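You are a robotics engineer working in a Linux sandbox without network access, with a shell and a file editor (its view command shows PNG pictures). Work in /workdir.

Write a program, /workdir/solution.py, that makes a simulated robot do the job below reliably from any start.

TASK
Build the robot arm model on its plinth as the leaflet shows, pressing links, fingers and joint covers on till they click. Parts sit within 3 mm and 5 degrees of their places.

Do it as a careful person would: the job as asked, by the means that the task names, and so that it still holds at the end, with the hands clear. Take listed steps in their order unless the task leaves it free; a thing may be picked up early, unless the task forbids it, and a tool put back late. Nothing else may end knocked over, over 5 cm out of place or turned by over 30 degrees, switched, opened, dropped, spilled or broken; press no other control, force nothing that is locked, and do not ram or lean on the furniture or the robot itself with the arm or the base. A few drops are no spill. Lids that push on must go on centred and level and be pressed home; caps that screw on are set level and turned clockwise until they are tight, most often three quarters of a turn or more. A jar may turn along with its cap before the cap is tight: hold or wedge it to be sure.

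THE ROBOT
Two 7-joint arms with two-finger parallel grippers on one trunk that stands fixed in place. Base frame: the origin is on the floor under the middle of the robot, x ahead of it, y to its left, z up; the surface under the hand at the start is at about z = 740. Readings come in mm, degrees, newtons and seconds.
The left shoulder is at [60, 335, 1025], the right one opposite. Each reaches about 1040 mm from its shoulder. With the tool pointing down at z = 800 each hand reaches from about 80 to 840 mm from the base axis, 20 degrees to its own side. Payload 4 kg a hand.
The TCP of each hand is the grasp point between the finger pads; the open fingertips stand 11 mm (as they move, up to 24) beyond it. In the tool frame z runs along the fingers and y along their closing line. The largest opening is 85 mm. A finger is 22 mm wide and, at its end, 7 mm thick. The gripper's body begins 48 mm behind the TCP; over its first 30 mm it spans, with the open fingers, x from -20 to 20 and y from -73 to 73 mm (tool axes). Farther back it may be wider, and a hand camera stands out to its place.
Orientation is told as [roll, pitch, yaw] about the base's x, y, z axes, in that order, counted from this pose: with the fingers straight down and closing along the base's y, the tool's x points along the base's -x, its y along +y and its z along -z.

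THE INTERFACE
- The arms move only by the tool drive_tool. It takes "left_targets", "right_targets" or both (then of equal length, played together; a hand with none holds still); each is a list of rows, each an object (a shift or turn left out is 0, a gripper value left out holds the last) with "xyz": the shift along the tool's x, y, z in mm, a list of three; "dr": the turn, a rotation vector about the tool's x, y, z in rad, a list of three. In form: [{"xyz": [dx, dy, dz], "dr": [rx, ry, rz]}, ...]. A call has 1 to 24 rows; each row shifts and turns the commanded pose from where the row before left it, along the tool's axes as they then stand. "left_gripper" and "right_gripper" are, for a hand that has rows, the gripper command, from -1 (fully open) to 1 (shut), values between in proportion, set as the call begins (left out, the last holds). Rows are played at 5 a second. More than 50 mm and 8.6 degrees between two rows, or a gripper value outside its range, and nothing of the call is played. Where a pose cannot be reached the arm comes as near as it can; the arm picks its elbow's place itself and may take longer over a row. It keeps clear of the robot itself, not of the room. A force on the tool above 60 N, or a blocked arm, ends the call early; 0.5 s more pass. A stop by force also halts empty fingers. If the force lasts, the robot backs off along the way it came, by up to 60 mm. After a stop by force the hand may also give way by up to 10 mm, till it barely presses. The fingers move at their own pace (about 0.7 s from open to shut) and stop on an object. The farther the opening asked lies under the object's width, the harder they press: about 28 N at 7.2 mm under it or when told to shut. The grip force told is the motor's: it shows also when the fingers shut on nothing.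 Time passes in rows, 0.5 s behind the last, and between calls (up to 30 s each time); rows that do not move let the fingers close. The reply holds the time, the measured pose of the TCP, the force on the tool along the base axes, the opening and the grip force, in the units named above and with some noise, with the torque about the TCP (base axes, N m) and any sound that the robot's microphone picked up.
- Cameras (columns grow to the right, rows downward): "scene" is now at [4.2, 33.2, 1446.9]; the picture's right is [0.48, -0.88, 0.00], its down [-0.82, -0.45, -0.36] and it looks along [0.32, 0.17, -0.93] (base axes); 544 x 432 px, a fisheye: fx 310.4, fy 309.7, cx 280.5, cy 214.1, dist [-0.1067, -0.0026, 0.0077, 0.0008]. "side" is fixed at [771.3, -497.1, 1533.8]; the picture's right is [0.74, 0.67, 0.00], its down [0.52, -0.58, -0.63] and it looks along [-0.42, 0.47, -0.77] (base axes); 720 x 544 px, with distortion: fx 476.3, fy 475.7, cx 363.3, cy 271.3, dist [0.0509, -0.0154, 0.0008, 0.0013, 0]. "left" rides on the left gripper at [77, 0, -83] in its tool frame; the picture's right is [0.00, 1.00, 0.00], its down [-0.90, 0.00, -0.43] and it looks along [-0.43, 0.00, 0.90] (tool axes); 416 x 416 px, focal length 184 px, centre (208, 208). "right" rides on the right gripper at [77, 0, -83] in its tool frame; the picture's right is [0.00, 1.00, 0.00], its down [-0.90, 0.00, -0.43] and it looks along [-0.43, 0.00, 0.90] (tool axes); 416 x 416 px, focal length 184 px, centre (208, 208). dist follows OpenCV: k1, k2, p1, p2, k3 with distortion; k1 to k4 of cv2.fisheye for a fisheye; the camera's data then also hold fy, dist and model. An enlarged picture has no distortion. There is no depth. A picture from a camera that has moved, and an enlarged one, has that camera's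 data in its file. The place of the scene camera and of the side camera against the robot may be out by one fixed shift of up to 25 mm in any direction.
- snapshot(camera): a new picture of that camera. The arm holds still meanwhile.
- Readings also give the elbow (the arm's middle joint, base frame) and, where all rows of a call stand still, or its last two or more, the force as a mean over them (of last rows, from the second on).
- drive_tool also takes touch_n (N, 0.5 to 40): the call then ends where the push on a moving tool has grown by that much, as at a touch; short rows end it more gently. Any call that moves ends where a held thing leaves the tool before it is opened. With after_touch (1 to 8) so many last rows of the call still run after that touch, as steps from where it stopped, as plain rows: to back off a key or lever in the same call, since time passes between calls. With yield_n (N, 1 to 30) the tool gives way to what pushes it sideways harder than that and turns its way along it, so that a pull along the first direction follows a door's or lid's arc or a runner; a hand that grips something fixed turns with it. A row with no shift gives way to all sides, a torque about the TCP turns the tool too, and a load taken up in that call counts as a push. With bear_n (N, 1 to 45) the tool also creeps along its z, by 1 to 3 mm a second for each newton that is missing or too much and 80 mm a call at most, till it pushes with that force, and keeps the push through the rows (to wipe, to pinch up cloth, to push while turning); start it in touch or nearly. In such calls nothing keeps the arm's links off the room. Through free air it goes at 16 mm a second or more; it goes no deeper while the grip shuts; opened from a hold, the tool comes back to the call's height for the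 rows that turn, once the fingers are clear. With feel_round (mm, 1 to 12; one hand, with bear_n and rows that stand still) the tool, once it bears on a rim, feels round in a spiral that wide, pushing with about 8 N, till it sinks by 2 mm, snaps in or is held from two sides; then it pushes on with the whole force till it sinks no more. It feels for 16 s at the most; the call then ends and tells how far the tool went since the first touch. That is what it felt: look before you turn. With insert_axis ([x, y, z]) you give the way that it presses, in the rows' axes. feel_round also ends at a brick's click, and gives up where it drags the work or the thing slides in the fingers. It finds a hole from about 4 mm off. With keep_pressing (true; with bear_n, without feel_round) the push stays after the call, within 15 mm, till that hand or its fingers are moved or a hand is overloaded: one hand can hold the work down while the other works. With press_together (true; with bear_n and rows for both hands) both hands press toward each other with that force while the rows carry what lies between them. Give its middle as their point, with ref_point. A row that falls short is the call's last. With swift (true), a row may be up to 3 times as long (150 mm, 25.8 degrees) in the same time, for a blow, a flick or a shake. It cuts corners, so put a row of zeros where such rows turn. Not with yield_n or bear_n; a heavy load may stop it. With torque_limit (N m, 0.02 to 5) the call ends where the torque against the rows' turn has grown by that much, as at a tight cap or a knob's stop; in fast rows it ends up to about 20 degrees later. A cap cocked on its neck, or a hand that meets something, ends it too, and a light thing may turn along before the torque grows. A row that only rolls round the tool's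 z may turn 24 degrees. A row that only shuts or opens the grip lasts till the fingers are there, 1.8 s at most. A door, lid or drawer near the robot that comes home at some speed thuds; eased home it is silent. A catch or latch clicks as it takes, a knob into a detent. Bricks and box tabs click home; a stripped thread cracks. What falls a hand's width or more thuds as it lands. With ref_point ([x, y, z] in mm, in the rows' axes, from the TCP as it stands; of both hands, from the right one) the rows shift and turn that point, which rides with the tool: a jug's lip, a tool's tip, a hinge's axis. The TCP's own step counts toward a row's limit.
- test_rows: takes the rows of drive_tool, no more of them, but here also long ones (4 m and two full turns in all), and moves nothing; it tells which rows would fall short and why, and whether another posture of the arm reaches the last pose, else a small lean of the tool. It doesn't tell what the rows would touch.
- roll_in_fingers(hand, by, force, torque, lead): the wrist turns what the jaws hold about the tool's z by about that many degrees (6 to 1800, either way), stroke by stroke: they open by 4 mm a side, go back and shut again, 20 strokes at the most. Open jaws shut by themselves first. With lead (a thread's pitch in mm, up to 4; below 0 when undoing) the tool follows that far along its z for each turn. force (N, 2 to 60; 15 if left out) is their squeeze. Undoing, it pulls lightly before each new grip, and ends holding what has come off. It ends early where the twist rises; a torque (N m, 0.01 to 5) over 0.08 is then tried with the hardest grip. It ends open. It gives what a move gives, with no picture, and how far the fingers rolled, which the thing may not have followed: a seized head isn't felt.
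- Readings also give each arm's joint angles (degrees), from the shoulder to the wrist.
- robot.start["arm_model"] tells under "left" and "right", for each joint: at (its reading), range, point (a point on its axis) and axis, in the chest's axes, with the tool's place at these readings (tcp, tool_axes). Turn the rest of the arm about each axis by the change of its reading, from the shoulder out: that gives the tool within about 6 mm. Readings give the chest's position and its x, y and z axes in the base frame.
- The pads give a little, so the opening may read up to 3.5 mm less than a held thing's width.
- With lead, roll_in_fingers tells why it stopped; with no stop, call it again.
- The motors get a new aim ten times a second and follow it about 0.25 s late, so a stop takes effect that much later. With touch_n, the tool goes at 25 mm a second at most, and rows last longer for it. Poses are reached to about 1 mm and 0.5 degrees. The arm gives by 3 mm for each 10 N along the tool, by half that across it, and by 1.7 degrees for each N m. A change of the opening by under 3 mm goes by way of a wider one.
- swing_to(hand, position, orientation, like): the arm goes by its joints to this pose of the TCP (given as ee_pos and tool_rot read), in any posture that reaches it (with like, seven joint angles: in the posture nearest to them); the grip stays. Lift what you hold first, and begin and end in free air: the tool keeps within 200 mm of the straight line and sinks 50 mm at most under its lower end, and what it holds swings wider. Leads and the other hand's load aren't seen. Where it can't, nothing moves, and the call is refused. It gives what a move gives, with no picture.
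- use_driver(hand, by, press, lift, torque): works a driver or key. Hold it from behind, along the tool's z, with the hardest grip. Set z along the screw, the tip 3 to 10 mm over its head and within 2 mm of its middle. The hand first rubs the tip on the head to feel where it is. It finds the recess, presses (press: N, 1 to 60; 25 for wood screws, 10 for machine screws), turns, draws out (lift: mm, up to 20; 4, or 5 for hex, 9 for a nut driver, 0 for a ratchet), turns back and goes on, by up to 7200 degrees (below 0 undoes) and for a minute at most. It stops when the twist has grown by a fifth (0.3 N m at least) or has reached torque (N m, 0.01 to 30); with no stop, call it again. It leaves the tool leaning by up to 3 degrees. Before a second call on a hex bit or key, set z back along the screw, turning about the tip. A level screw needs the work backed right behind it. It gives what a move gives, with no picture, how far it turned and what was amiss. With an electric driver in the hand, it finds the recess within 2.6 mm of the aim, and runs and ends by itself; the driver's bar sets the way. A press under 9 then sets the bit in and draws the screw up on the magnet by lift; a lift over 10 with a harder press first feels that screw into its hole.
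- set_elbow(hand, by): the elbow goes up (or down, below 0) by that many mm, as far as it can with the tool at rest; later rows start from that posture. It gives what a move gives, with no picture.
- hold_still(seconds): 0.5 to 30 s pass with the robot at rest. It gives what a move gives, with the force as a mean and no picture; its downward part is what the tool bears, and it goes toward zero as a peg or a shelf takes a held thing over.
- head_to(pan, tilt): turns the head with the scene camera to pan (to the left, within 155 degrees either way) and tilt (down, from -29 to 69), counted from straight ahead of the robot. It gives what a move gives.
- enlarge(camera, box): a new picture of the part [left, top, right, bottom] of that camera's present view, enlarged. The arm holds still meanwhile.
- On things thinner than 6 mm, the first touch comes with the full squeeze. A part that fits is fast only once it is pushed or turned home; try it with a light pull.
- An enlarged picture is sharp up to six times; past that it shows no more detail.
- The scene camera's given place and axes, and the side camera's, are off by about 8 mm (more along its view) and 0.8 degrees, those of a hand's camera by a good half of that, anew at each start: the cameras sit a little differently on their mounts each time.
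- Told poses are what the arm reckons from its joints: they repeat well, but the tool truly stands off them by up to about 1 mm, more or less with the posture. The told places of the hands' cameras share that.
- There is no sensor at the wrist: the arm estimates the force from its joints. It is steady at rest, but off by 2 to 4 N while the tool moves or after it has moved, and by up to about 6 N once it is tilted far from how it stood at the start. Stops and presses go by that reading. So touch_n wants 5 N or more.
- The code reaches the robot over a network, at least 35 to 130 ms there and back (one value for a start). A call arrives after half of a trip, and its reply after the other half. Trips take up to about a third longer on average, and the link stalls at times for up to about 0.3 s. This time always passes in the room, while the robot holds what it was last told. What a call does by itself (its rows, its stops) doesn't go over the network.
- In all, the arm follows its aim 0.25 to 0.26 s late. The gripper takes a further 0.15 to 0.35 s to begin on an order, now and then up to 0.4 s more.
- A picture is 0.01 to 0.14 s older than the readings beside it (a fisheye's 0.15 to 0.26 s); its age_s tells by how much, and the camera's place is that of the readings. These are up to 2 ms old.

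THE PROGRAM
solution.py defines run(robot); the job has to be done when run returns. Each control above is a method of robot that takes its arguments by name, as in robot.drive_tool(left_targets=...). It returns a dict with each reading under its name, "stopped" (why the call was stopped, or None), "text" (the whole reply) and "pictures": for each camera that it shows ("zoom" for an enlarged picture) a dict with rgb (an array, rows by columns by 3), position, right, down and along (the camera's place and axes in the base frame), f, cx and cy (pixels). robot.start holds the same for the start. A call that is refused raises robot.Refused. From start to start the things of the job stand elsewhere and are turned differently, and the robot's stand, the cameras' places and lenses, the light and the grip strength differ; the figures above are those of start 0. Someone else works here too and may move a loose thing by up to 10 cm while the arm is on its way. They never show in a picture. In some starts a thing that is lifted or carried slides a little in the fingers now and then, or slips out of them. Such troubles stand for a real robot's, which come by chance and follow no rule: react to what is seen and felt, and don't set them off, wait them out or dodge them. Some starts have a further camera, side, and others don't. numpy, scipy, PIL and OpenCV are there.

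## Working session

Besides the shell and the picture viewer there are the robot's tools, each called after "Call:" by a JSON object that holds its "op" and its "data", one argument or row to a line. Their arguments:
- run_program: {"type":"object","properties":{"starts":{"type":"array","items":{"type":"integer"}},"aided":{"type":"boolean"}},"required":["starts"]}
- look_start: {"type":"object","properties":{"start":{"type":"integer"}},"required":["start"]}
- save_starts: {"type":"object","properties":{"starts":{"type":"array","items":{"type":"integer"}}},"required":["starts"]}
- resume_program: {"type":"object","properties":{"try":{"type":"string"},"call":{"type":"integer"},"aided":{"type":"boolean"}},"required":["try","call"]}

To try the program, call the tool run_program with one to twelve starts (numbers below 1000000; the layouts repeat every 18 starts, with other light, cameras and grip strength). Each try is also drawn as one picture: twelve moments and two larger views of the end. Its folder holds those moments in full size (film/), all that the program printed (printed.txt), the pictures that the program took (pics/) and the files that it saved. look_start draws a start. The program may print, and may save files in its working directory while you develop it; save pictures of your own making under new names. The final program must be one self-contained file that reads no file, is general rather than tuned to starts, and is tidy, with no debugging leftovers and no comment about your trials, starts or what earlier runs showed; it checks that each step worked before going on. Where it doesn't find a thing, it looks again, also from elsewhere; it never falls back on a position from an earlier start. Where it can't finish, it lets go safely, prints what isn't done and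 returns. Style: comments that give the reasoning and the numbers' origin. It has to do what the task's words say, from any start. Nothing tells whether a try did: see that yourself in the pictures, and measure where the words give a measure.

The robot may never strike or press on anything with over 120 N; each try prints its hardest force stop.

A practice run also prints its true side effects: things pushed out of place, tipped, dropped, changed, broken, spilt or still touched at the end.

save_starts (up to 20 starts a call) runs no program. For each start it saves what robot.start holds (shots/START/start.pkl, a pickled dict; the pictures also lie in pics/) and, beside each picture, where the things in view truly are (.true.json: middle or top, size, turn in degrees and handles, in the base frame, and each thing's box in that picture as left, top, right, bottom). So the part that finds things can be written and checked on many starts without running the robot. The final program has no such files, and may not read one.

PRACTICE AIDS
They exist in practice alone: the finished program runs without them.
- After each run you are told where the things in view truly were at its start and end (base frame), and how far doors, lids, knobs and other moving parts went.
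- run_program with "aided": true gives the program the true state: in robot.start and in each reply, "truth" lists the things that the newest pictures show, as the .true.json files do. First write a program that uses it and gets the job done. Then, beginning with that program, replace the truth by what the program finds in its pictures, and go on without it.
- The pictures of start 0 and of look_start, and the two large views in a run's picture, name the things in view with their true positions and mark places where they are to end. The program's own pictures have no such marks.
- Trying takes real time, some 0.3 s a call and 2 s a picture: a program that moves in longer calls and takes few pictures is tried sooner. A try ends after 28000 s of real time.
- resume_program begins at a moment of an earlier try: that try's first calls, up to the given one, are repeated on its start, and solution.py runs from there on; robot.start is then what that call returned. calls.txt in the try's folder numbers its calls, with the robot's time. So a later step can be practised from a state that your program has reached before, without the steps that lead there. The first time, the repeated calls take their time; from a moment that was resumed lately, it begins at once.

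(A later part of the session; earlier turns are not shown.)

```bash
cd /workdir; cat src/f_room.py src/g_find.py
```

```text
# --------------------------------------------------------------------------------------
# The room: what is where, and ways for an arm that touch nothing
# --------------------------------------------------------------------------------------

class Room:
    def __init__(self):
        self.level = 740.0          # the table's height as the task gives it; measured later
        self.outline = None         # the table's top
        self.tall = []              # convex pieces round tall things that are no part of the kit
        self.low = []               # and round low ones
        self.fixed = np.zeros((1, 3))       # points all over both
        self.loose = []             # the parts that lie about
        self.lost_at = np.zeros(3)  # where a part was last had or seen before it went missing
        self.plinth = None
        self.built = []             # the steps that are done
        self.reserved = []          # the things that will stand where the model is built

    def set_obstacles(self, tall, low):
        self.tall, self.low = tall, low
        self.fixed = np.vstack([np.zeros((1, 3)), *map(skin, tall + low)])

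    def placed(self, step):
        return Thing(step.kind, self.plinth.T @ step.seat)

    def model(self):
        return [self.plinth, *map(self.placed, self.built)] if self.plinth else []

    def things(self, but=()):
        return [thing for thing in self.loose + self.model() if thing not in but]

    def pieces(self, but=()):
        return [piece for thing in self.things(but) for piece in thing.pieces()]

    def points(self, but=()):
        return np.vstack([self.fixed, *(thing.points() for thing in self.things(but))])

    def missing(self):
        """The kinds of the parts that are neither built in nor known to lie somewhere."""
        kinds = [step.kind for step in STEPS if step not in self.built]
        for thing in self.loose:
            kinds.remove(thing.kind)
        return kinds

    def add(self, thing):
        if thing.kind is PLINTH:
            self.plinth = thing
        else:
            self.loose.append(thing)

    def forget(self, thing):
        self.lost_at = thing.middle()
        if thing is self.plinth:
            self.plinth = None
        else:
            self.loose.remove(thing)

    def parking(self, arm):
        """High and to the side: out of the other arm's way and out of the head camera's view."""
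        return tool_pose((410, 465 * arm.chain.side, self.level + 320), (0, 0, 90 * arm.chain.side))

    def lies_flat(self, thing):
        return thing.tilt() < 5 and abs(thing.T[2, 3] - self.level) < 4

    def floor(self, points):
        """The height of the plinth's top or else the table's at these points."""
        if self.plinth is None:
            return self.level
        over = np.all(np.abs(apply(inv(self.plinth.T), points)[..., :2]) < (75, 56), axis=-1)
        return self.level + PLINTH.thick * over

    def inside(self, point):
        """How far a point is from the table's edge; below 0 it is off the table."""
        return cv2.pointPolygonTest(self.outline, (float(point[0]), float(point[1])), True)


def skin(corners, gap=14.0):
    """Points at most about gap mm apart over the convex hull of the corners."""
    points = []
    for a, b, c in corners[ConvexHull(corners).simplices]:
        n = int(np.linalg.norm([a - b, b - c, c - a], axis=1).max() / gap) + 1
        i, j = np.triu_indices(n + 1)
        points.append(a + np.outer(i, b - a) / n + np.outer(n - j, c - a) / n)
    points = np.vstack(points)
    return points[np.unique(np.round(points / (0.7 * gap)), axis=0, return_index=True)[1]]


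def to_segment(points, a, b):
    along = np.clip((points - a) @ (b - a) / ((b - a) @ (b - a)), 0, 1)
    return np.linalg.norm(points - a - along[:, None] * (b - a), axis=1)


def limbs(chain, q):
    """The tool's pose, and balls (x, y, z, radius) that together hold the arm behind the hand."""
    T, joints, _ = chain.forward(q)
    ends = np.array([apply(T, (0, 0, -185)), joints[5], joints[3], joints[1], joints[0]])
    centres = ends[:-1] + np.linspace(0, 1, 14)[:, None, None] * np.diff(ends, axis=0)
    return T, np.c_[centres.reshape(-1, 3), np.tile(LIMBS, 14)]


def hand_points(arm):
    """Points (tool frame) all through a hand and its load."""
    boxes = np.vstack([finger_boxes(arm.opening()), HAND])
    grids = [box(*(np.linspace(a, b, int((b - a) / 16) + 2) for a, b in ranges)) for ranges in boxes]
    return np.vstack(grids + ([arm.load.points()] if arm.load else []))


class Space:
    """The free space for one arm, as things stand now."""

    def __init__(self, room, arm, but=(), more=(), parked=False):
        """Leaves out the things in but and adds those in more; the other arm may be taken as parked."""
        self.room, self.arm, self.chain = room, arm, arm.chain
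        points = np.vstack([room.points(but), *(thing.points() for thing in more)])
        other = arm.other()
        T, self.others = limbs(other.chain, other.chain.solve(room.parking(other)) if parked else other.joints())
        self.points = np.vstack([points, apply(T, hand_points(other))])
        self.tree = cKDTree(self.points)

    def gap(self, q, opening, load=None, at_table=False):
        """The least distance (mm) from the arm to anything, up to 45; at_table, the table is no
        obstacle to the pads, nor to the rest of the hand while that stays 4 mm over it."""
        T, balls = limbs(self.chain, q)
        heights = undersides(T, opening) - self.room.level
        gaps = [45.0, *(heights[2:][heights[2:] < 4] - 4 if at_table else heights)]
        local = apply(inv(T), self.points)
        local = local[(np.abs(local[:, 0] - 15) < 123) & (np.abs(local[:, 1]) < 120) & (np.abs(local[:, 2] + 85) < 155)]
        gaps += [from_hand(local, opening).min(initial=45),
                 np.min(from_hand(apply(inv(T), self.others[:, :3]), opening) - self.others[:, 3])]
        if load:
            held = apply(T @ load.T, load.kind.points[::3])
            balls = np.vstack([balls, np.c_[held, np.zeros(len(held))]])
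        nearest = np.min([self.tree.query(balls[:, :3], distance_upper_bound=110)[0], balls[:, 2] - self.room.level,
                          np.min(cdist(balls[:, :3], self.others[:, :3]) - self.others[:, 3], 1)], 0)
        return min(*gaps, np.min(nearest - balls[:, 3]))

    def reach(self, goal, opening, least, **options):
        """Joint angles for the pose if the arm keeps that far from everything there, else None."""
        q = self.chain.solve(goal)
        return q if q is not None and self.gap(q, opening, **options) >= least else None

    def slack_rule(self, ends, least, scatter):
        """A function that tells for a posture how much gap is to spare; below 0 it is ruled out.

        The arm keeps least mm from everything. A load stays so far from the table's edge that it
        would not fall off, and farther when it is higher. Near the way's ends, less has to do.
        """
        arm, room = self.arm, self.room

        def spare(q):
            T, margin = self.chain.forward(q)[0], 0
            if arm.load:
                middle = apply(T, arm.load.middle())
                margin = room.inside(middle) - scatter * (110 + middle[2] - room.level)
            return T[:3, 3], np.array([self.gap(q, arm.opening(), arm.load) - least, margin])

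        def slack(q):
            here, has = spare(q)
            eased = [had - (3, 10) + np.linalg.norm(here - there) / 4 for there, had in at_ends]
            gap, margin = has - np.min([(0, 0), *eased], 0)
            return gap if margin >= 0 else -1

        at_ends = [spare(q) for q in ends]
        return slack

    def link(self, a, b, slack):
        """Postures that lead from a to b, by the joints' straight way or else the tool's; or None."""
        lever = np.array([950, 950, 650, 700, 400, 400, 150])       # mm from each axis, at most

        def free(a, b):
            length, done = np.abs(np.radians(b - a)) @ lever, 0.0
            while done < length:
                spare = slack(a + (b - a) * done / length)
                if spare < 0:
                    return False
                done += spare + 8
            return True

        between = {share: a + (b - a) * share for share in (0.5, 0.25, 0.75)}
        if all(slack(q) >= 0 for q in between.values()) and free(a, b):
            return [b]
        start, end = (self.chain.forward(q)[0][:3, 3] for q in (a, b))
        for share, q in between.items():
            q = self.chain.refine(pose(self.chain.forward(q)[0][:3, :3], start + (end - start) * share), q)
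            if q is None or not self.chain.within(q, 0.5) or slack(q) < 0:
                return None
            between[share] = q
        way = [between[share] for share in sorted(between)] + [b]
        return way if all(map(free, [a, *way], way)) else None

    def waypoints(self, start, end):
        """Postures to go by: up and back from either end, high over the table, low round the model."""
        chain, room = self.chain, self.room
        found = [chain.refine(shift(0, 0, up) @ chain.forward(q)[0] @ shift(0, 0, -back), q) for q in (start, end)
                 for up, back in ((50, 0), (50, 60), (130, 0), (130, 90), (230, 40))]
        vias = [chain.solve(tool_pose((x, y * chain.side, room.level + 320), (0, 0, 180)))
                for x, y in ((420, 150), (420, 300), (420, 0), (560, 200))]
        if self.arm.load and room.plinth:
            upright = min(start, end, key=lambda q: chain.forward(q)[0][2, 2])
            T = chain.forward(upright)[0]
            vias += [chain.refine(pose(T[:3, :3], (x, y, T[2, 3])), upright)
                     for radius in (165, 205) for x, y in circle(*room.plinth.T[:2, 3], radius, 12)]
        found += [np.r_[q[:6], spin] for q in vias if q is not None for spin in np.linspace(start[6], end[6], 3)]
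        return [q for q in found if q is not None and chain.within(q, 0.5)]

    def route(self, end, least, scatter):
        """Postures that lead to the end, or None. The cheapest chain of waypoints is checked, and a
        link that is blocked is struck out. Time costs the more, the higher a load could fall."""
        start, load = self.arm.joints(), self.arm.load
        slack = self.slack_rule((start, end), least, scatter)
        if not load and (way := self.link(start, end, slack)):
            return way
        nodes = np.array([start, end, *(q for q in self.waypoints(start, end) if slack(q) > 0)])
        heights = np.array([apply(self.chain.forward(q)[0], load.middle())[2] - self.room.level if load else 0
                            for q in nodes])
        risk = 1 + (heights / 100) ** 2
        price = (cdist(nodes, nodes, "chebyshev") + 15) * (risk[:, None] + risk)
        link = functools.cache(lambda i, j: self.link(nodes[i], nodes[j], slack))
        while (after := dijkstra(price.T, indices=1, return_predecessors=True)[1])[0] >= 0:
            way, k = [], 0
            while k != 1 and link(k, after[k]):
                way, k = way + link(k, after[k]), after[k]
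            if k == 1:
                return way
            price[k, after[k]] = np.inf
        return None

    def travel(self, goal, q=None):
        """Brings the tool to the goal through free air."""
        q = self.chain.solve(goal) if q is None else q
        if q is None:
            raise Trouble(f"a pose is out of the {self.arm.name} arm's reach")
        here, way = self.arm.joints(), self.route(q, 18, 0.4) or self.route(q, 10, 0.25) or self.route(q, 5, 0)
        if not way:
            raise Trouble(f"no free way for the {self.arm.name} arm")
        if self.arm.load: log('ROUTE', len(way), [(*apply(self.chain.forward(k)[0], self.arm.load.middle()).round().tolist(), round(self.room.inside(apply(self.chain.forward(k)[0], self.arm.load.middle())))) for k in (here, *way)])  #DEV
        for there in way:
            # In a long swing the robot may choose a way of its own, most of all with a load.
            n = int(np.max(np.abs(there - here) / (50, 50, 50, 50, 50, 50, 70))) + 1
            for k in np.linspace(here, there, n + 1)[1:]:
                self.arm.swing(k)
            here = there
        self.arm.aim = self.chain.forward(q)[0]


# --------------------------------------------------------------------------------------
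# Finding things in pictures
# --------------------------------------------------------------------------------------

def top_view(tiles, offset):
    """Joins pictures from one place into one that looks straight down, a pixel to about a mm."""
    eye = np.array(tiles[0]["position"])
    top = View({"rgb": np.zeros((950, 1250, 3)), "position": eye, "right": -Y, "down": -X,
                "along": -Z, "f": 720.0, "cx": 550.0, "cy": 1050.0})
    far = eye + 500 * top.rays(np.stack(np.meshgrid(*map(np.arange, top.size)), -1))
    best = np.zeros(top.rgb.shape[:2])
    for tile in map(View, tiles):
        pixels = tile.project(far)
        depth = np.minimum(pixels, tile.size - 1 - pixels).min(-1)      # from the tile's border
        top.rgb[depth > best] = sample(tile.rgb, pixels)[depth > best]
        best = np.maximum(best, depth)
    top.T = shift(offset) @ top.told
    return top


def blobs(mask, least):
    """The connected patches of a mask with at least so many pixels, as (column, row) lists."""
    n, labels, stats, _ = cv2.connectedComponentsWithStats(mask.astype(np.uint8))
    for k in np.flatnonzero(stats[1:, cv2.CC_STAT_AREA] >= least) + 1:
        x, y, w, h = stats[k, :4]
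        yield np.argwhere(labels[y:y + h, x:x + w] == k)[:, ::-1] + (x, y)


def disc(size):
    return cv2.getStructuringElement(cv2.MORPH_ELLIPSE, (int(size) | 1,) * 2)


def colour_mask(view, colour, scale):
    """The pixels of that colour; scale is pixels to a mm. Grey is what is greyer than its surround."""
    like = likeness(cv2.GaussianBlur(view.rgb, (0, 0), max(0.6, 0.4 * scale)), colour)
    if colour == "grey":
        mask = like > cv2.morphologyEx(like, cv2.MORPH_OPEN, np.ones((int(50 * scale) | 1,) * 2)) + 0.3
    else:
        mask = like > 0.5
    if colour == "yellow":      # closes the lettering
        mask = cv2.morphologyEx(mask.astype(np.uint8), cv2.MORPH_CLOSE, disc(5 * scale))
    return cv2.morphologyEx(mask.astype(np.uint8), cv2.MORPH_OPEN, disc(max(3, 2.5 * scale)))


def rim_votes(view, like, kind, R, centres):
    """For a cover turned by R at each centre: the share of its outline that is on a sharp edge in
    the picture like. A shadow may be as dark as a cover, but its edge is soft."""
    outward, axis = circle(0, 0, 1, 24) @ R[:, :2].T, R[:, 2]
    sight = centres - view.T[:3, 3]
    end = -np.sign((sight @ axis)[:, None] * (sight @ outward.T))[..., None] * axis      # face or back
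    rim = centres[:, None] + kind.radius * outward + 4.8 * end
    pixels = view.project(rim)
    mm = view.project(rim + outward + 0.6 * end) - pixels
    a, b, c, d = (sample(like, pixels + k * mm) for k in (-3.6, -1.2, 1.2, 3.6))
    return np.clip((np.maximum(b - c, 0.6 * (c - b)) - 0.5 * np.abs(a - b + c - d)) / 0.2, 0, 1).mean(1)


def cover_guesses(views, kinds, spots, turns, least, apart_mm):
    """The covers, turned in one of these ways over one of these spots, that most of a rim votes for."""
    if not len(spots) or not kinds:
        return
    likes = [likeness(cv2.GaussianBlur(view.rgb, (0, 0), max(0.6, 0.3 * view.scale(spots[0]))), "grey")
             for view in views]
    covers = [Thing(kind, shift(-apply(R, kind.middle) * (1, 1, 0) - apply(R, kind.corners)[:, 2].min() * Z) @ R)
              for kind in kinds for R in turns]
    votes = np.array([np.mean([rim_votes(view, like, cover.kind, cover.T[:3, :3], spots + cover.middle())
                               for view, like in zip(views, likes)], 0) for cover in covers])
    while votes.max() > least:
        which, k = np.unravel_index(np.argmax(votes), votes.shape)
        votes[:, np.linalg.norm(spots - spots[k], axis=1) < apart_mm] = 0
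        yield Thing(covers[which].kind, shift(spots[k]) @ covers[which].T)


def dark_spots(view, level, visible):
    """Points of the table, 1.3 mm apart, over which something dark is seen."""
    scale = view.f / abs(view.T[2, 3] - level)
    core = cv2.erode(colour_mask(view, "grey", scale) & visible, np.ones((int(7 * scale) | 1,) * 2))
    step = max(1, int(1.3 * scale))
    pixels = np.argwhere(core[::step, ::step])[:, ::-1] * step
    return view.on_level(pixels[view.rays(pixels)[:, 2] < -0.3], level + SMALL.middle[2]) - SMALL.middle


def overlap(view, blob, T, kind, visible):
    """Moves the pose level till the part's silhouette is centred on the blob; and how alike they are."""
    reach = int(2.5 * kind.radius * view.scale(apply(T, kind.middle)))
    (left, top), (right, bottom) = np.maximum(blob.min(0) - reach, 0), blob.max(0) + reach
    visible, height = visible[top:bottom, left:right], apply(T, kind.middle)[2]
    for _ in range(3):
        drawn = np.zeros_like(visible)
        for piece in kind.pieces:
            outline = np.round(view.project(apply(T, piece)) - (left, top)).astype(np.int32)
            cv2.fillConvexPoly(drawn, cv2.convexHull(outline), 1)
        moments = cv2.moments(drawn & visible)
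        if not moments["m00"]:
            return T, 0.0
        centre = np.array([moments["m10"], moments["m01"]]) / moments["m00"] + (left, top)
        T = shift(view.on_level(blob.mean(0), height) - view.on_level(centre, height)) @ T
    common = drawn[blob[:, 1] - top, blob[:, 0] - left].sum()
    return T, common / (len(blob) + moments["m00"] - common)


def sightings(view, kinds, level, around=()):
    """The parts of these kinds that lie at that level in the view, as (score, Thing), best first."""
    scale = view.f / abs(view.T[2, 3] - level)
    visible = 1 - view.mask([*view.hidden, *around], 1)
    spread, found = spread_of((5, 5, 0.5), (0.2, 0.2, 8)), []
    colours = {kind.colour for kind in kinds}
    if "grey" in colours:
        for cover in cover_guesses([view], COVERS, dark_spots(view, level, visible), [np.eye(4)], 0.55, 24):
            cover.T, score = fit([Thing(cover.kind)], cover.T, [view], spread, 2.0, around)
            found.append((score - 0.25, cover))
    for colour in colours - {"grey"}:
        for blob in blobs(colour_mask(view, colour, scale) & visible, 100 * scale ** 2):
            if view.rays(blob.mean(0))[2] > -0.3:       # too near the horizon to be on the table
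                continue
            rated = []
            for kind in (kind for kind in kinds if kind.colour == colour):
                spot = shift(view.on_level(blob.mean(0), level + kind.middle[2]))
                poses = [spot @ turn(Z, yaw) @ shift(-kind.middle) for yaw in range(0, 360, 10)]
                if not 0.55 < len(blob) / (view.mask(Thing(kind, poses[0]).pieces()).sum() + 1) < 1.7:
                    continue
                tried = sorted((overlap(view, blob, T, kind, visible) for T in poses), key=lambda t: -t[1])
                end_for_end = [t for t in tried if apart(t[0], tried[0][0])[1] > 50]
                for T, alike in tried[:1] + end_for_end[:1]:
                    if alike > 0.6:
                        T, score = fit([Thing(kind)], T, [view], spread, 4.0, around)
                        rated.append((score + overlap(view, blob, T, kind, visible)[1] - 1, Thing(kind, T)))
            found += sorted(rated, key=lambda pair: -pair[0])[:1]
    return sorted((pair for pair in found if pair[0] > 0.3), key=lambda pair: -pair[0])


def plinth_sightings(view, level, around=(), like=None):
    """The poses of the plinth that go with the labels in the view.

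    A label looks the same end for end. It is taken as turned like the given pose, or else so
    that the plinth's dark top lies behind it.
    """
    for _, label in sightings(view, [LABEL], level, around):
        both = [label.T, label.T @ shift(LABEL.middle) @ turn(Z, 180) @ shift(-LABEL.middle)]
        top = box((-65, -45, 45, 65), (-15, 10, 40), (PLINTH.thick,))
        values = [sample(view.rgb, view.project(apply(T, top))[None]).max(-1).mean() for T in both]
        if like is not None:
            yield min(both, key=lambda T: apart(T, like)[1])
        elif min(values) < 0.8 * max(values):
            yield both[np.argmin(values)]


def table_outline(view, level):
    """The hull of the big bright patch, which is the table."""
    value = cv2.GaussianBlur(view.rgb, (0, 0), 2).min(-1).astype(np.uint8)
    limit = cv2.threshold(value[value > 0], 0, 255, cv2.THRESH_OTSU)[0]
    bright = cv2.morphologyEx((value > limit).astype(np.uint8), cv2.MORPH_OPEN, disc(21))
    patch = hull(max(blobs(bright, 1), key=len))
    return hull(view.on_level(patch, level)[:, :2]).astype(np.float32)


def stereo_points(views):
    """Points in space, from corners that are followed through views a few cm apart."""
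    greys = [view.rgb.mean(-1).astype(np.uint8) for view in views]
    pixels = [cv2.goodFeaturesToTrack(greys[0], 900, 0.01, 3, mask=1 - views[0].mask(views[0].hidden, 6))]
    for a, b in zip(greys, greys[1:]):
        pixels.append(cv2.calcOpticalFlowPyrLK(a, b, pixels[-1], None, winSize=(11, 11), maxLevel=3)[0])
    pixels = [p[:, 0] for p in pixels]
    rays = [unit(view.rays(p)) for view, p in zip(views, pixels)]
    across = [np.eye(3) - r[:, :, None] * r[:, None] for r in rays]
    eyes = sum(A @ view.T[:3, 3] for A, view in zip(across, views))
    points = np.linalg.solve(sum(across) + 1e-9 * np.eye(3), eyes[..., None])[..., 0]
    miss = np.max([np.linalg.norm(view.project(points) - p, axis=1) for view, p in zip(views, pixels)], 0)
    return points[miss < 0.6]


def tall_things(points, level):
    """The corners of a leaning box, filled down to the table, round each tall cluster of points."""
    points = points[(points[:, 2] > level + 50) & (np.linalg.norm(points[:, :2], axis=1) < 1250)]
    if len(points) < 20:
        return []
    points = points[cKDTree(points).query(points, 4)[0][:, 3] < 35]      # stray matches stand alone
    groups = fcluster(linkage(points), 70, "distance") if len(points) > 1 else np.zeros(len(points))
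    found = []
    for cluster in (points[groups == k] for k in np.unique(groups)):
        if len(cluster) < 20 or np.percentile(cluster[:, 2], 90) < level + 100:
            continue
        normal = np.linalg.svd(cluster - cluster.mean(0), full_matrices=False)[2][2]
        along = unit(np.cross(Z, normal))
        up = np.cross(normal, along)
        axes = np.array([along, up * np.sign(up[2]), normal])
        local = cluster @ axes.T
        blank = 14          # the margin of a sheet shows no corners
        corners = box(np.percentile(local[:, 0], (1, 99)) + (-blank, blank),
                      [np.percentile(local[:, 1], 99.5) + 2 * blank],
                      np.percentile(local[:, 2], (15, 85))) @ axes
        foot = corners - np.outer(corners[:, 2] - level, axes[1] / max(axes[1, 2], 0.7))
        found.append(np.vstack([corners, foot, corners * (1, 1, 0) + level * Z]))
    return found


def low_things(view, level, around):
    """Convex slices of each coloured patch that is too big for a part, such as cloth."""
    rgb = cv2.GaussianBlur(view.rgb, (0, 0), 2)
    coloured = (np.ptp(rgb, axis=2) > 0.35 * rgb.max(-1) + 10) & (view.mask(around, 10) == 0)
    found = []
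    for blob in blobs(cv2.morphologyEx(coloured.astype(np.uint8), cv2.MORPH_OPEN, disc(7)), 9000):
        patch = np.zeros(coloured.shape, np.uint8)
        patch[blob[:, 1], blob[:, 0]] = 1
        patch = cv2.morphologyEx(patch, cv2.MORPH_CLOSE, disc(31))      # over folds and print
        rows, columns = np.nonzero(patch)
        # Heaped cloth: 15 mm thick at its rim, and up to 5 cm farther in.
        height = np.minimum(15 + cv2.distanceTransform(patch, cv2.DIST_L2, 3)[rows, columns], 50)
        top = view.on_level(np.c_[columns, rows], level + 10) + np.outer(height - 10, Z)
        for first in range(rows.min(), rows.max() - 3, 25):
            piece = top[(rows >= first) & (rows <= first + 25)][::3]
            piece = np.vstack([piece, piece * (1, 1, 0) + level * Z])
            found.append(piece[ConvexHull(np.round(piece / 3), qhull_options="QJ").vertices])
    return found
```

```bash
cd /workdir; cat src/g_gfallen.py src/h_look.py
```

```text
# --------------------------------------------------------------------------------------
# Finding a part that fell: it may lie, lean or stand in any way
# --------------------------------------------------------------------------------------

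ORIENTATIONS = Rotation.random(6000, random_state=0).as_matrix()       # some 13 degrees apart


def tangent_planes(view, blob, hidden):
    """Planes (outward normal, offset) through the eye that touch the blob where nothing hides it."""
    outline, planes = hull(blob).astype(int), []
    for outward in circle(0, 0, 1, 20):
        x, y = outline[np.argmax(outline @ outward)]
        if not hidden[y, x]:
            a, b = view.rays((x, y) + 0.5 * outward + np.outer((0, 1), (-outward[1], outward[0])))
            normal = unit(np.cross(b, a))
            planes.append(np.r_[normal, normal @ view.T[:3, 3]])
    return planes


def poses_between(kind, planes):
    """A few unlike poses in which the part touches all these planes, the best first.

    Once the part's turn is given, each plane sets one linear condition on its place.
    """
    normals, offsets = planes[:, :3], planes[:, 3]
    corners, solver = kind.corners[::3].T.astype(np.float32), np.linalg.pinv(normals)

    def placed(R):
        left = offsets - np.array([((n @ R).astype(np.float32) @ corners).max(-1) for n in normals]).T
        places = left @ solver.T
        return places, np.abs(left - places @ normals.T).mean(1)

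    R = ORIENTATIONS[np.argsort(placed(ORIENTATIONS)[1])[:60]]
    nudges = np.vstack([np.zeros(3), np.eye(3), -np.eye(3), box(*[(-0.6, 0.6)] * 3)])
    for degrees in (8, 8, 4, 4, 2, 2, 1):
        tried = R[:, None] @ Rotation.from_rotvec(np.radians(degrees) * nudges).as_matrix()
        R = tried[np.arange(len(R)), placed(tried.reshape(-1, 3, 3))[1].reshape(len(R), -1).argmin(1)]
    places, misses = placed(R)
    poses = []
    for k in np.argsort(misses):
        T = pose(R[k], places[k])
        if misses[k] < min(misses.min() + 0.8, 4) and all(apart(T, other)[1] > 20 for other in poses):
            poses.append(T)
    return poses[:6]


def stray_spots(view, colour, room):
    """Where the view shows a patch of that colour, of a part's size, that nothing known explains."""
    scale = view.f / abs(view.T[2, 3] - room.level)
    known = room.tall + room.pieces(but=[room.plinth])
    if colour == "grey":        # the plinth and the folds of a cloth are as dark as a cover
        known += room.low + room.pieces()
    visible = 1 - view.mask([*view.hidden, *known], int(8 * scale) + 1)
    mask = colour_mask(view, colour, scale) & visible
    if colour == "grey":        # of what is dark, only what has sharp edges
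        like = likeness(view.rgb, colour)
        edges = np.abs(cv2.GaussianBlur(like, (0, 0), max(0.7, 0.4 * scale))
                       - cv2.GaussianBlur(like, (0, 0), max(2.1, 1.2 * scale))) > 0.1
        mask &= cv2.morphologyEx(edges.astype(np.uint8), cv2.MORPH_CLOSE, disc(22 * scale))
        mask = cv2.morphologyEx(mask, cv2.MORPH_OPEN, disc(6 * scale))
    for blob in blobs(mask, 50 * scale ** 2):
        if view.rays(blob.mean(0))[2] < -0.3:
            spot = view.on_level(blob.mean(0), room.level + 10)
            if len(blob) < 8500 * view.scale(spot) ** 2 and room.inside(spot) > 0 and spot[0] < 1050:
                yield spot


def fallen_guesses(views, kinds, spot, room, around):
    """Rough poses for a part of one of these kinds, which are of one colour, near the spot."""
    if kinds[0] in COVERS:
        spots = spot + box(*[np.arange(-39, 40, 1.5)] * 2, (0,))
        spots[:, 2] = room.floor(spots)
        turns = [turn(Z, yaw) @ turn(X, tilt) for tilt, yaws in
                 ((0, [0]), (30, range(0, 360, 45)), (60, range(0, 360, 30)), (90, range(0, 180, 12)))
                 for yaw in yaws]
        return list(itertools.islice(cover_guesses(views, kinds, spots, turns, 0.25, 5), 8))
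    planes = []
    for view in views:
        known = [*view.hidden, *around]
        mask = colour_mask(view, kinds[0].colour, view.scale(spot)) & (1 - view.mask(known, 3))
        hidden = view.mask(known, 6)
        hidden[:2], hidden[-2:], hidden[:, :2], hidden[:, -2:] = 1, 1, 1, 1
        found = list(blobs(mask, 30 * view.scale(spot) ** 2))
        if found:
            away = [np.linalg.norm(blob - view.project(spot), axis=1).min() for blob in found]
            planes += tangent_planes(view, found[np.argmin(away)], hidden)
    if len(planes) < 16:
        return []
    return [Thing(kind, T) for kind in kinds for T in poses_between(kind, np.array(planes))]


def turned_over(thing):
    """The part with face and back changed over: every plate is its own mirror image."""
    kind = thing.kind
    axis = unit(kind.middle * (1, 1, 0)) if kind not in COVERS else X
    return Thing(kind, thing.T @ shift(0, 0, kind.thick) @ turn(axis, 180))


def right_way_round(view, thing):
    """From 1, if the view shows the pegs, or else the socket, on the side where they should be, to -1."""
    kind, pieces = thing.kind, thing.pieces()
    if kind.pegs:
        pegs = view.mask(pieces) > view.mask([*pieces[:len(kind.solid)], *view.hidden], 2)
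        coloured = colour_mask(view, kind.colour, view.scale(thing.middle()))[pegs]
        return (2.0 * coloured.sum() - pegs.sum()) / max(pegs.sum(), 60)
    sight = unit(apply(inv(thing.T), view.T[:3, 3]))[2]
    radii = np.array([0.15, 0.25, 0.35, 0.45, 0.82]) * kind.corners[:, 0].max()
    rings = np.array([np.c_[circle(0, 0, radius, 24), np.full(24, kind.thick * (sight > 0))] for radius in radii])
    value = sample(cv2.GaussianBlur(view.rgb, (0, 0), 1), view.project(apply(thing.T, rings))).max(-1) + 8
    # A socket's wall is at most half as bright as the back round it.
    darker = np.log(np.median(value[-1]) / np.percentile(value[:-1], 15))
    return np.clip(darker / 0.35 - 1, -1, 1) * -sight


def sunk_in(points, pieces):
    """Whether any of the points lies more than 2.5 mm deep in one of these convex pieces."""
    faces = (ConvexHull(piece).equations for piece in pieces)
    return any((points @ planes[:, :3].T + planes[:, 3]).max(1).min() < -2.5 for planes in faces)


def off_balance(thing, room):
    """How far the part's weight lies outside all that it rests or leans on."""
    points = np.vstack([thing.corners(), thing.points()])
    touching = (points[:, 2] < room.floor(points) + 2) | (cKDTree(room.points()).query(points)[0] < 5)
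    if not touching.any():
        return np.inf
    weight = apply(thing.T, surface(thing.kind.solid[0]).mean(0))
    feet = cv2.convexHull(points[touching, :2].astype(np.float32))
    return max(-cv2.pointPolygonTest(feet, weight[:2].tolist(), True), 0)


def identify(views, kinds, spot, room):
    """The part that these views show near the spot, or None."""
    around = room.tall + room.pieces(but=[room.plinth])
    for view in views if room.plinth and room.floor(spot) == room.level else ():
        if (view.T[:2, 3] - spot[:2]) @ (room.plinth.T[:2, 3] - spot[:2]) > 0:      # it stands between
            view.hidden += room.plinth.pieces()
    rated, grey = [], kinds[0] in COVERS        # dark edges and shadows may pass for a cover
    for guess in fallen_guesses(views, kinds, spot, room, around):
        guess.T, score = fit([Thing(guess.kind)], guess.T, views, spread_of(4, 6), 3.0, around)
        for thing in (guess, turned_over(guess)):
            if grey and sunk_in(thing.points(), room.pieces(but=[room.plinth])):
                continue
            # It rests on the table or on the plinth.
            low = thing.corners()[:, 2].min() - room.level
            afloat = min(low, low - PLINTH.thick, key=abs)
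            if abs(afloat) < 3:
                thing = Thing(thing.kind, shift(0, 0, -afloat) @ thing.T)
            side = np.mean([right_way_round(view, thing) for view in views])
            doubt = min(abs(afloat), 6) / 40 + np.clip(off_balance(thing, room) - 4, 0, 10) / 50
            rated.append((score + 0.15 * side - doubt, thing))
    log('IDENT', [(round(float(s), 2), t.kind.name[:5], round(t.tilt())) for s, t in sorted(rated, key=lambda p: -p[0])[:5]])  #DEV
    score, thing = max(rated, key=lambda pair: pair[0], default=(0, None))
    return thing if score > (0.55 if grey else 0.4) else None


# --------------------------------------------------------------------------------------
# Looking round
# --------------------------------------------------------------------------------------

class Surveyor:
    """Keeps the room's description true to what the cameras show."""

    def __init__(self, robot):
        self.rig, self.room = Rig(robot), Room()
        self.arms = (self.rig.left, self.rig.right)
        self.head_offset = np.zeros(3)      # from the head camera's told place to its real one

    def travel(self, arm, goal, q=None):
        Space(self.room, arm).travel(goal, q)

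    def park(self, *arms):
        for arm in arms:
            if apart(arm.now(), self.room.parking(arm))[0] > 10:
                self.travel(arm, self.room.parking(arm))

    def overview(self):
        """The table from above, joined from six enlargements that overlap."""
        self.park(*self.arms)
        if np.abs(np.subtract(self.rig.reading["head pan, tilt"], (0, 60))).max() > 1:
            self.rig.call("head_to", pan=0, tilt=60)
            self.rig.call("hold_still", seconds=0.5)        # its pictures are up to 0.26 s old
        tiles = [self.rig.call("enlarge", camera="scene", box=[u, v, u + 160, v + 160])["pictures"]["zoom"]
                 for v in (60, 195) for u in (60, 192, 324)]
        return top_view(tiles, self.head_offset)

    def map_tall_things(self):
        """Each hand looks ahead from where nothing can stand, from four places 3 cm apart."""
        points = []
        for arm in self.arms:
            side = arm.chain.side
            first = tool_pose((400, 130 * side, self.room.level + 310), (0, 50, 180))
            self.travel(arm, first)
            views = []
            for outward, up in ((0, 0), (30, 0), (60, 10), (60, 45)):
                arm.go(shift(0, outward * side, up) @ first, rest=2)
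                views.append(arm.view())
            points.append(stereo_points(views))
            self.park(arm)
        self.room.set_obstacles(tall_things(np.vstack(points), self.room.level), self.room.low)

    def views_all_over(self):
        """The head's view of the table; then the hands' views of it, from the likeliest place on."""
        room = self.room
        yield self.overview()
        spots = box((300, 490, 680), (-380, -190, 0, 190, 380), (room.level,))
        for spot in sorted([room.lost_at, *spots], key=lambda spot: np.linalg.norm(spot - room.lost_at)):
            spot = np.r_[spot[:2], room.level]
            for arm in self.arms[::1 if spot[1] > 0 else -1] if room.inside(spot) > 0 else ():
                space = Space(room, arm, parked=True)
                poses = (self.camera_pose(arm, spot, 380, yaw, lean) for lean in (8, 30) for yaw in range(0, 360, 45))
                T = next((T for T in poses if space.reach(T, 85, 35) is not None), None)
                if T is not None:
                    yield self.view_from(arm, T, spot, 170)
                    break

    def view_from(self, arm, T, spot, radius):
        self.park(arm.other())
        self.travel(arm, T)
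        arm.go(arm.aim, opening=85)
        return arm.view(spot[None], radius)

    def find_plinth(self, views):
        """Finds the plinth by its label. A pose known from close by stands if the views agree with it."""
        room = self.room
        around = room.tall + [piece for thing in room.model()[1:] for piece in thing.pieces()]
        for view in views:
            for T in plinth_sightings(view, room.level, around, room.plinth.T if room.built else None):
                if not room.plinth or np.any(np.greater(apart(T, room.plinth.T), (5, 4))):
                    room.plinth = Thing(PLINTH, levelled(T, room.level))
                return
        if not room.built:      # the model may hide its own label
            raise Lost("the plinth is not to be seen")

    def survey(self, top):
        """Finds the parts in the head's view, as they were laid out: flat and face up."""
        room = self.room
        room.loose = []
        for _, thing in sightings(top, KINDS, room.level, room.tall + room.pieces()):
            if thing.kind in room.missing() and room.inside(thing.middle()) > 0:
                room.loose.append(thing)
        room.set_obstacles(room.tall, low_things(top, room.level, room.tall + room.pieces()))
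        log('SURVEY', [(t.kind.name[:6], *t.middle()[:2].round().tolist()) for t in room.loose], 'MISSING', [k.name for k in room.missing()], len(room.tall), len(room.low))  #DEV

    def camera_pose(self, arm, target, distance, yaw, lean, aside=(0, 0, 0)):
        """The tool's pose for looking at the target; a lean of 25 degrees has the tool upright."""
        camera = (shift(target) @ turn(Z, yaw) @ turn(Y, -lean) @ pose(np.array([Y, X, -Z]).T)
                  @ shift(0, 0, -distance) @ shift(aside))
        return camera @ inv(arm.camera())

    def calibration_poses(self, arm, target):
        """Long shifts without a turn show how the camera is turned; turns show where it sits."""
        space = Space(self.room, arm)

        def reached(yaw, lean, asides=((0, 0, 0),)):
            poses = [self.camera_pose(arm, target, 230, yaw, lean, aside) for aside in asides]
            return [(T, q) for T in poses if (q := space.reach(T, 85, 35)) is not None]

        yaws = range(0, 360, 30)
        cross = ((0, 0, 20), (-130, 30, 0), (0, 170, -100), (130, 30, 0))
        chosen = max((reached(yaw, lean, cross) for lean in (25, 0, 48) for yaw in yaws), key=len)
        turned = [pair for lean in (25, -8, 52) for yaw in yaws for pair in reached(yaw, lean)]
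        if len(chosen) < 3 or len(turned) < 4:
            raise Trouble(f"the {arm.name} camera cannot look at the plinth")
        for _ in range(4):
            unlike = [min(apart(T, other)[1] + 150 * np.linalg.norm(T[:3, 2] - other[:3, 2])
                          for other, _ in chosen) for T, _ in turned]
            chosen.append(turned.pop(int(np.argmax(unlike))))
        return chosen[:-4] + sorted(chosen[-4:], key=lambda pair: abs(pair[1][6] - chosen[0][1][6]))

    def calibrate(self, arm):
        """Finds how the hand's camera really sits: the plinth's label has to come out at the same
        place from all sides. Returns the plinth's pose, which gives the table's height."""
        room, label, found = self.room, Thing(LABEL, self.room.plinth.T), []
        for T, q in self.calibration_poses(arm, label.middle()):
            self.travel(arm, T, q)
            arm.go(arm.aim, rest=1)
            if not found:           # the head camera's word is good to some 4 cm only
                view = arm.view(label.corners(), 90)
                label.T = next(plinth_sightings(view, room.level, room.tall, label.T), label.T)
            view = arm.view(label.corners(), 20)
            T, score = fit([Thing(LABEL)], label.T, [view], spread_of(8, (1, 1, 2)), 14.0)
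            if score > 0.6:
                found.append((view, *match(view, T, LABEL, 0.5)[:3]))
        if len(found) < 6:
            raise Trouble("the plinth's label is not where it was")
        prior = levelled(label.T, room.level)

        def misses(d):
            T, error, *arm_errors = map(from_six, d.reshape(-1, 6))
            return np.concatenate([
                np.sum((view.project(apply(prior @ T, points), view.told @ error @ own) - edges) * normals, 1)
                for own, (view, points, normals, edges) in zip(arm_errors, found)])

        # The plinth lies level; the mount is off by about 5 mm and 0.5 degrees, the arm by under 1 mm.
        spread = np.r_[spread_of(20, (0.02, 0.02, 5)), spread_of(6, 0.6), np.tile(spread_of(0.4, 0.07), len(found))]
        d = np.zeros(len(spread))
        for cut in (200, 50, 12, 4):
            d = solve_robustly(misses, d, spread, cut)
        log('CAL', arm.name, len(found), d[6:9], np.degrees(d[9:12]), 'level', round(room.level + d[2], 2), 'miss', np.percentile(np.abs(misses(d)), (50, 90)), 'own', np.abs(d / spread)[12:].reshape(-1, 6).max(0), check(self, Thing(PLINTH, prior @ from_six(d[:6]))), round(heading(prior @ from_six(d[:6])), 1))  #DEV
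        if np.percentile(np.abs(misses(d)), 90) > 3 or np.abs(d / spread).max() > 6:
            raise Trouble("the views of the plinth's label disagree")
        arm.mount_error = from_six(d[6:12])
        self.park(arm)
        return prior @ from_six(d[:6])

    def get_bearings(self):
        """Maps the room, and brings the three cameras to agree about the plinth."""
        room, top = self.room, self.overview()
        room.outline, room.plinth = table_outline(top, room.level), None
        self.map_tall_things()
        self.find_plinth(itertools.chain([top], self.views_all_over()))
        self.survey(top)
        room.plinth.T = levelled(self.calibrate(self.rig.right), room.level)
        room.plinth.T = self.calibrate(self.rig.left)
        room.level = room.plinth.T[2, 3]
        top = self.overview()
        for T in plinth_sightings(top, room.level, room.tall, room.plinth.T):
            T, score = fit([Thing(LABEL)], T, [top], spread_of((5, 5, 30), (0.2, 0.2, 3)), 3.0)
            offset = self.head_offset + apply(room.plinth.T, LABEL.middle) - apply(T, LABEL.middle)
            if score > 0.6 and np.linalg.norm(offset) < 70:
                self.head_offset, top.T = offset, shift(offset) @ top.told
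                break
        else:
            raise Trouble("the cameras disagree about the plinth")
        room.outline = table_outline(top, room.level)
        self.survey(top)
        log('BEARINGS', offset, room.level)  #DEV

    def look_at(self, arm, thing):
        """Sets a lying part's pose from the hand's camera; returns how far it was from the old one."""
        room, old = self.room, thing.T
        around = room.tall + [piece for other in room.model() if other is not thing for piece in other.pieces()]
        for margin in (22, 130):        # it may have been moved by up to 10 cm
            view = arm.view(thing.corners(), margin)
            if thing is room.plinth:
                poses = list(plinth_sightings(view, room.level, room.tall, old))
            else:
                kinds = [kind for kind in KINDS if kind.colour == thing.kind.colour]
                twins = [other.middle() for other in room.loose if other.kind is thing.kind and other is not thing]
                poses = [seen.T for _, seen in sightings(view, kinds, room.level, around)
                         if seen.kind is thing.kind
                         and all(np.linalg.norm(seen.middle() - twin) > 15 for twin in twins)]
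            if poses:
                thing.T = levelled(poses[0], room.level)
                if thing.kind in COVERS:
                    thing.T[:3, :3] = old[:3, :3]
                moved = np.linalg.norm(thing.corners() - apply(old, thing.kind.corners), axis=1).max()
                log('LOOK', thing.kind.name, margin, thing.middle(), round(heading(thing.T), 1), 'moved', round(moved, 1), check(self, thing))  #DEV
                return moved
        room.forget(thing)
        raise Trouble(f"the {thing.kind.name} is not where it was")

    def model_view(self, arm, points=None):
        """A picture of the model, or of these points of it; a held part hides some of it."""
        if points is None:
            things = self.room.model()
            points = np.vstack([thing.corners() for thing in things[1:] or [Thing(LABEL, things[0].T)]])
        view = arm.view(points, 12)
        if arm.load:
            view.hidden += [apply(arm.now(), piece) for piece in arm.load.pieces()]
        return view

    def find_model(self, views):
        """Sets the model's pose from the edges of its coloured parts, or of the label before any.

        The post stands loose in its hole and leans by some 2 degrees under the parts' weight. The
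        plinth's frame is taken to lean with it, so that the seats keep their places in that frame.
        """
        room, foot = self.room, shift(*HOLE, PLINTH.thick - 10)
        parts = [Thing(step.kind, inv(foot) @ step.seat) for step in room.built if step.kind not in COVERS]
        around = [piece for thing in room.loose + room.model() for piece in thing.pieces()
                  if thing in room.loose or thing.kind in COVERS]
        if parts:
            around.append(apply(room.plinth.T @ STEPS[0].seat, TENON))
        spread = spread_of((6, 6, 2), (1.5, 0.6, 2) if parts else (0.15, 0.15, 2))
        parts = parts or [Thing(LABEL, inv(foot))]
        for reach in (6.0, 14.0):
            T, score = fit(parts, room.plinth.T @ foot, views, spread, reach, around,
                           levelled(room.plinth.T @ foot, room.level + foot[2, 3]))
            if score > 0.6:
                break
        log('MODEL', len(views), round(score, 2), (T @ inv(foot))[:3, 3], np.degrees(rotvec(inv(levelled(T, 0)) @ T))[:2], round(heading(T), 2), check(self, Thing(parts[-1].kind if room.built else PLINTH, T @ parts[-1].T)))  #DEV
        show('model', views, [Thing(p.kind, T @ p.T) for p in parts], around)  #DEV
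        if score > 0.45:
            room.plinth.T = T @ inv(foot)
        return score > 0.45

    def find_load(self, arm):
        """Sets the held part's pose in the tool. It may slide and spin between the pads, no more."""
        load, tool = arm.load, arm.now()
        view = arm.view(apply(tool, load.corners()), 10)
        around = [piece for thing in self.room.things() for piece in thing.pieces()
                  if thing.kind.colour == load.kind.colour]
        T, score = fit([load], tool, [view], spread_of((2, 1, 2), (0.3, 2, 0.7)), 5.0, around)
        log('LOAD', load.kind.name, round(score, 2), (d := to_six(inv(tool) @ T))[:3], np.degrees(d[3:]), check(self, Thing(load.kind, T @ load.T)))  #DEV
        show('load', [view], [Thing(load.kind, T @ load.T)], around)  #DEV
        if score > 0.5:
            load.T = inv(tool) @ T @ load.T
        return score > 0.5

    def views_of(self, spot, radius):
        """Pictures of a spot from four sides, taken from well over whatever may stand there."""
        room, choices = self.room, []
        points = room.points()
        points = points[(points[:, 2] > spot[2] + 12) & (np.linalg.norm(points - spot, axis=1) > 25)]
        for arm in self.arms:
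            space, poses = Space(room, arm, parked=True), []
            for lean, yaw in itertools.product((35, 52, -20), range(0, 360, 30)):
                T = self.camera_pose(arm, spot, 290 if lean > 40 else 240, yaw, lean)
                eye = (T @ arm.camera())[:3, 3]
                if to_segment(points, spot, eye).min(initial=99) > 12 and (q := space.reach(T, 85, 25)) is not None:
                    poses.append((unit(eye - spot), T, q))
            chosen = poses[:1]
            while 0 < len(chosen) < min(4, len(poses)):
                chosen.append(min(poses, key=lambda new: max(new[0] @ old[0] for old in chosen)))
            if chosen:
                choices.append((np.var([way for way, _, _ in chosen], axis=0).sum(), arm, chosen))
        _, arm, chosen = max(choices, key=lambda choice: choice[0], default=(0, None, []))
        return [self.view_from(arm, T, spot, radius) for _, T, _ in sorted(chosen, key=lambda pose: pose[2][6])]

    def examine(self, spot, colour):
        """Looks closely at a spot for a missing part of that colour, and notes how it lies."""
        room = self.room
        kinds = [kind for kind in KINDS if kind.colour == colour and kind in room.missing()]
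        spot = np.r_[spot[:2], room.floor(spot) + 12]
        views = self.views_of(spot, max(kind.radius for kind in kinds) + 40)
        thing = identify(views, kinds, spot, room) if len(views) > 1 else None
        examined(self, views, kinds, spot, thing)  #DEV
        if thing:
            if room.lies_flat(thing):
                thing.T = levelled(thing.T, room.level)
            room.loose.append(thing)

    def suspect_spots(self, colour):
        """Where a missing part of that colour may be, the likeliest places first."""
        room, tried = self.room, []
        for n, view in enumerate(self.views_all_over()):
            spots = list(stray_spots(view, colour, room))
            if colour == "grey" and n == 1:     # no wide view shows a cover on the plinth, which is as dark
                spots += list(apply(room.plinth.T, box((-38, 38), (-28, 28), (0,))))
            log('STRAYS', colour, n, [s[:2].round().tolist() for s in spots])  #DEV
            for spot in sorted(spots, key=lambda spot: np.linalg.norm(spot - room.lost_at))[:6]:
                if all(np.linalg.norm((spot - other)[:2]) > 15 for other in tried):
                    tried.append(spot)
                    yield spot

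    def search(self):
        """Looks for the missing parts till they are found, or the whole table has been seen."""
        for colour in sorted({kind.colour for kind in self.room.missing()}):
            for spot in self.suspect_spots(colour):
                self.examine(spot, colour)
                if all(kind.colour != colour for kind in self.room.missing()):
                    break
```

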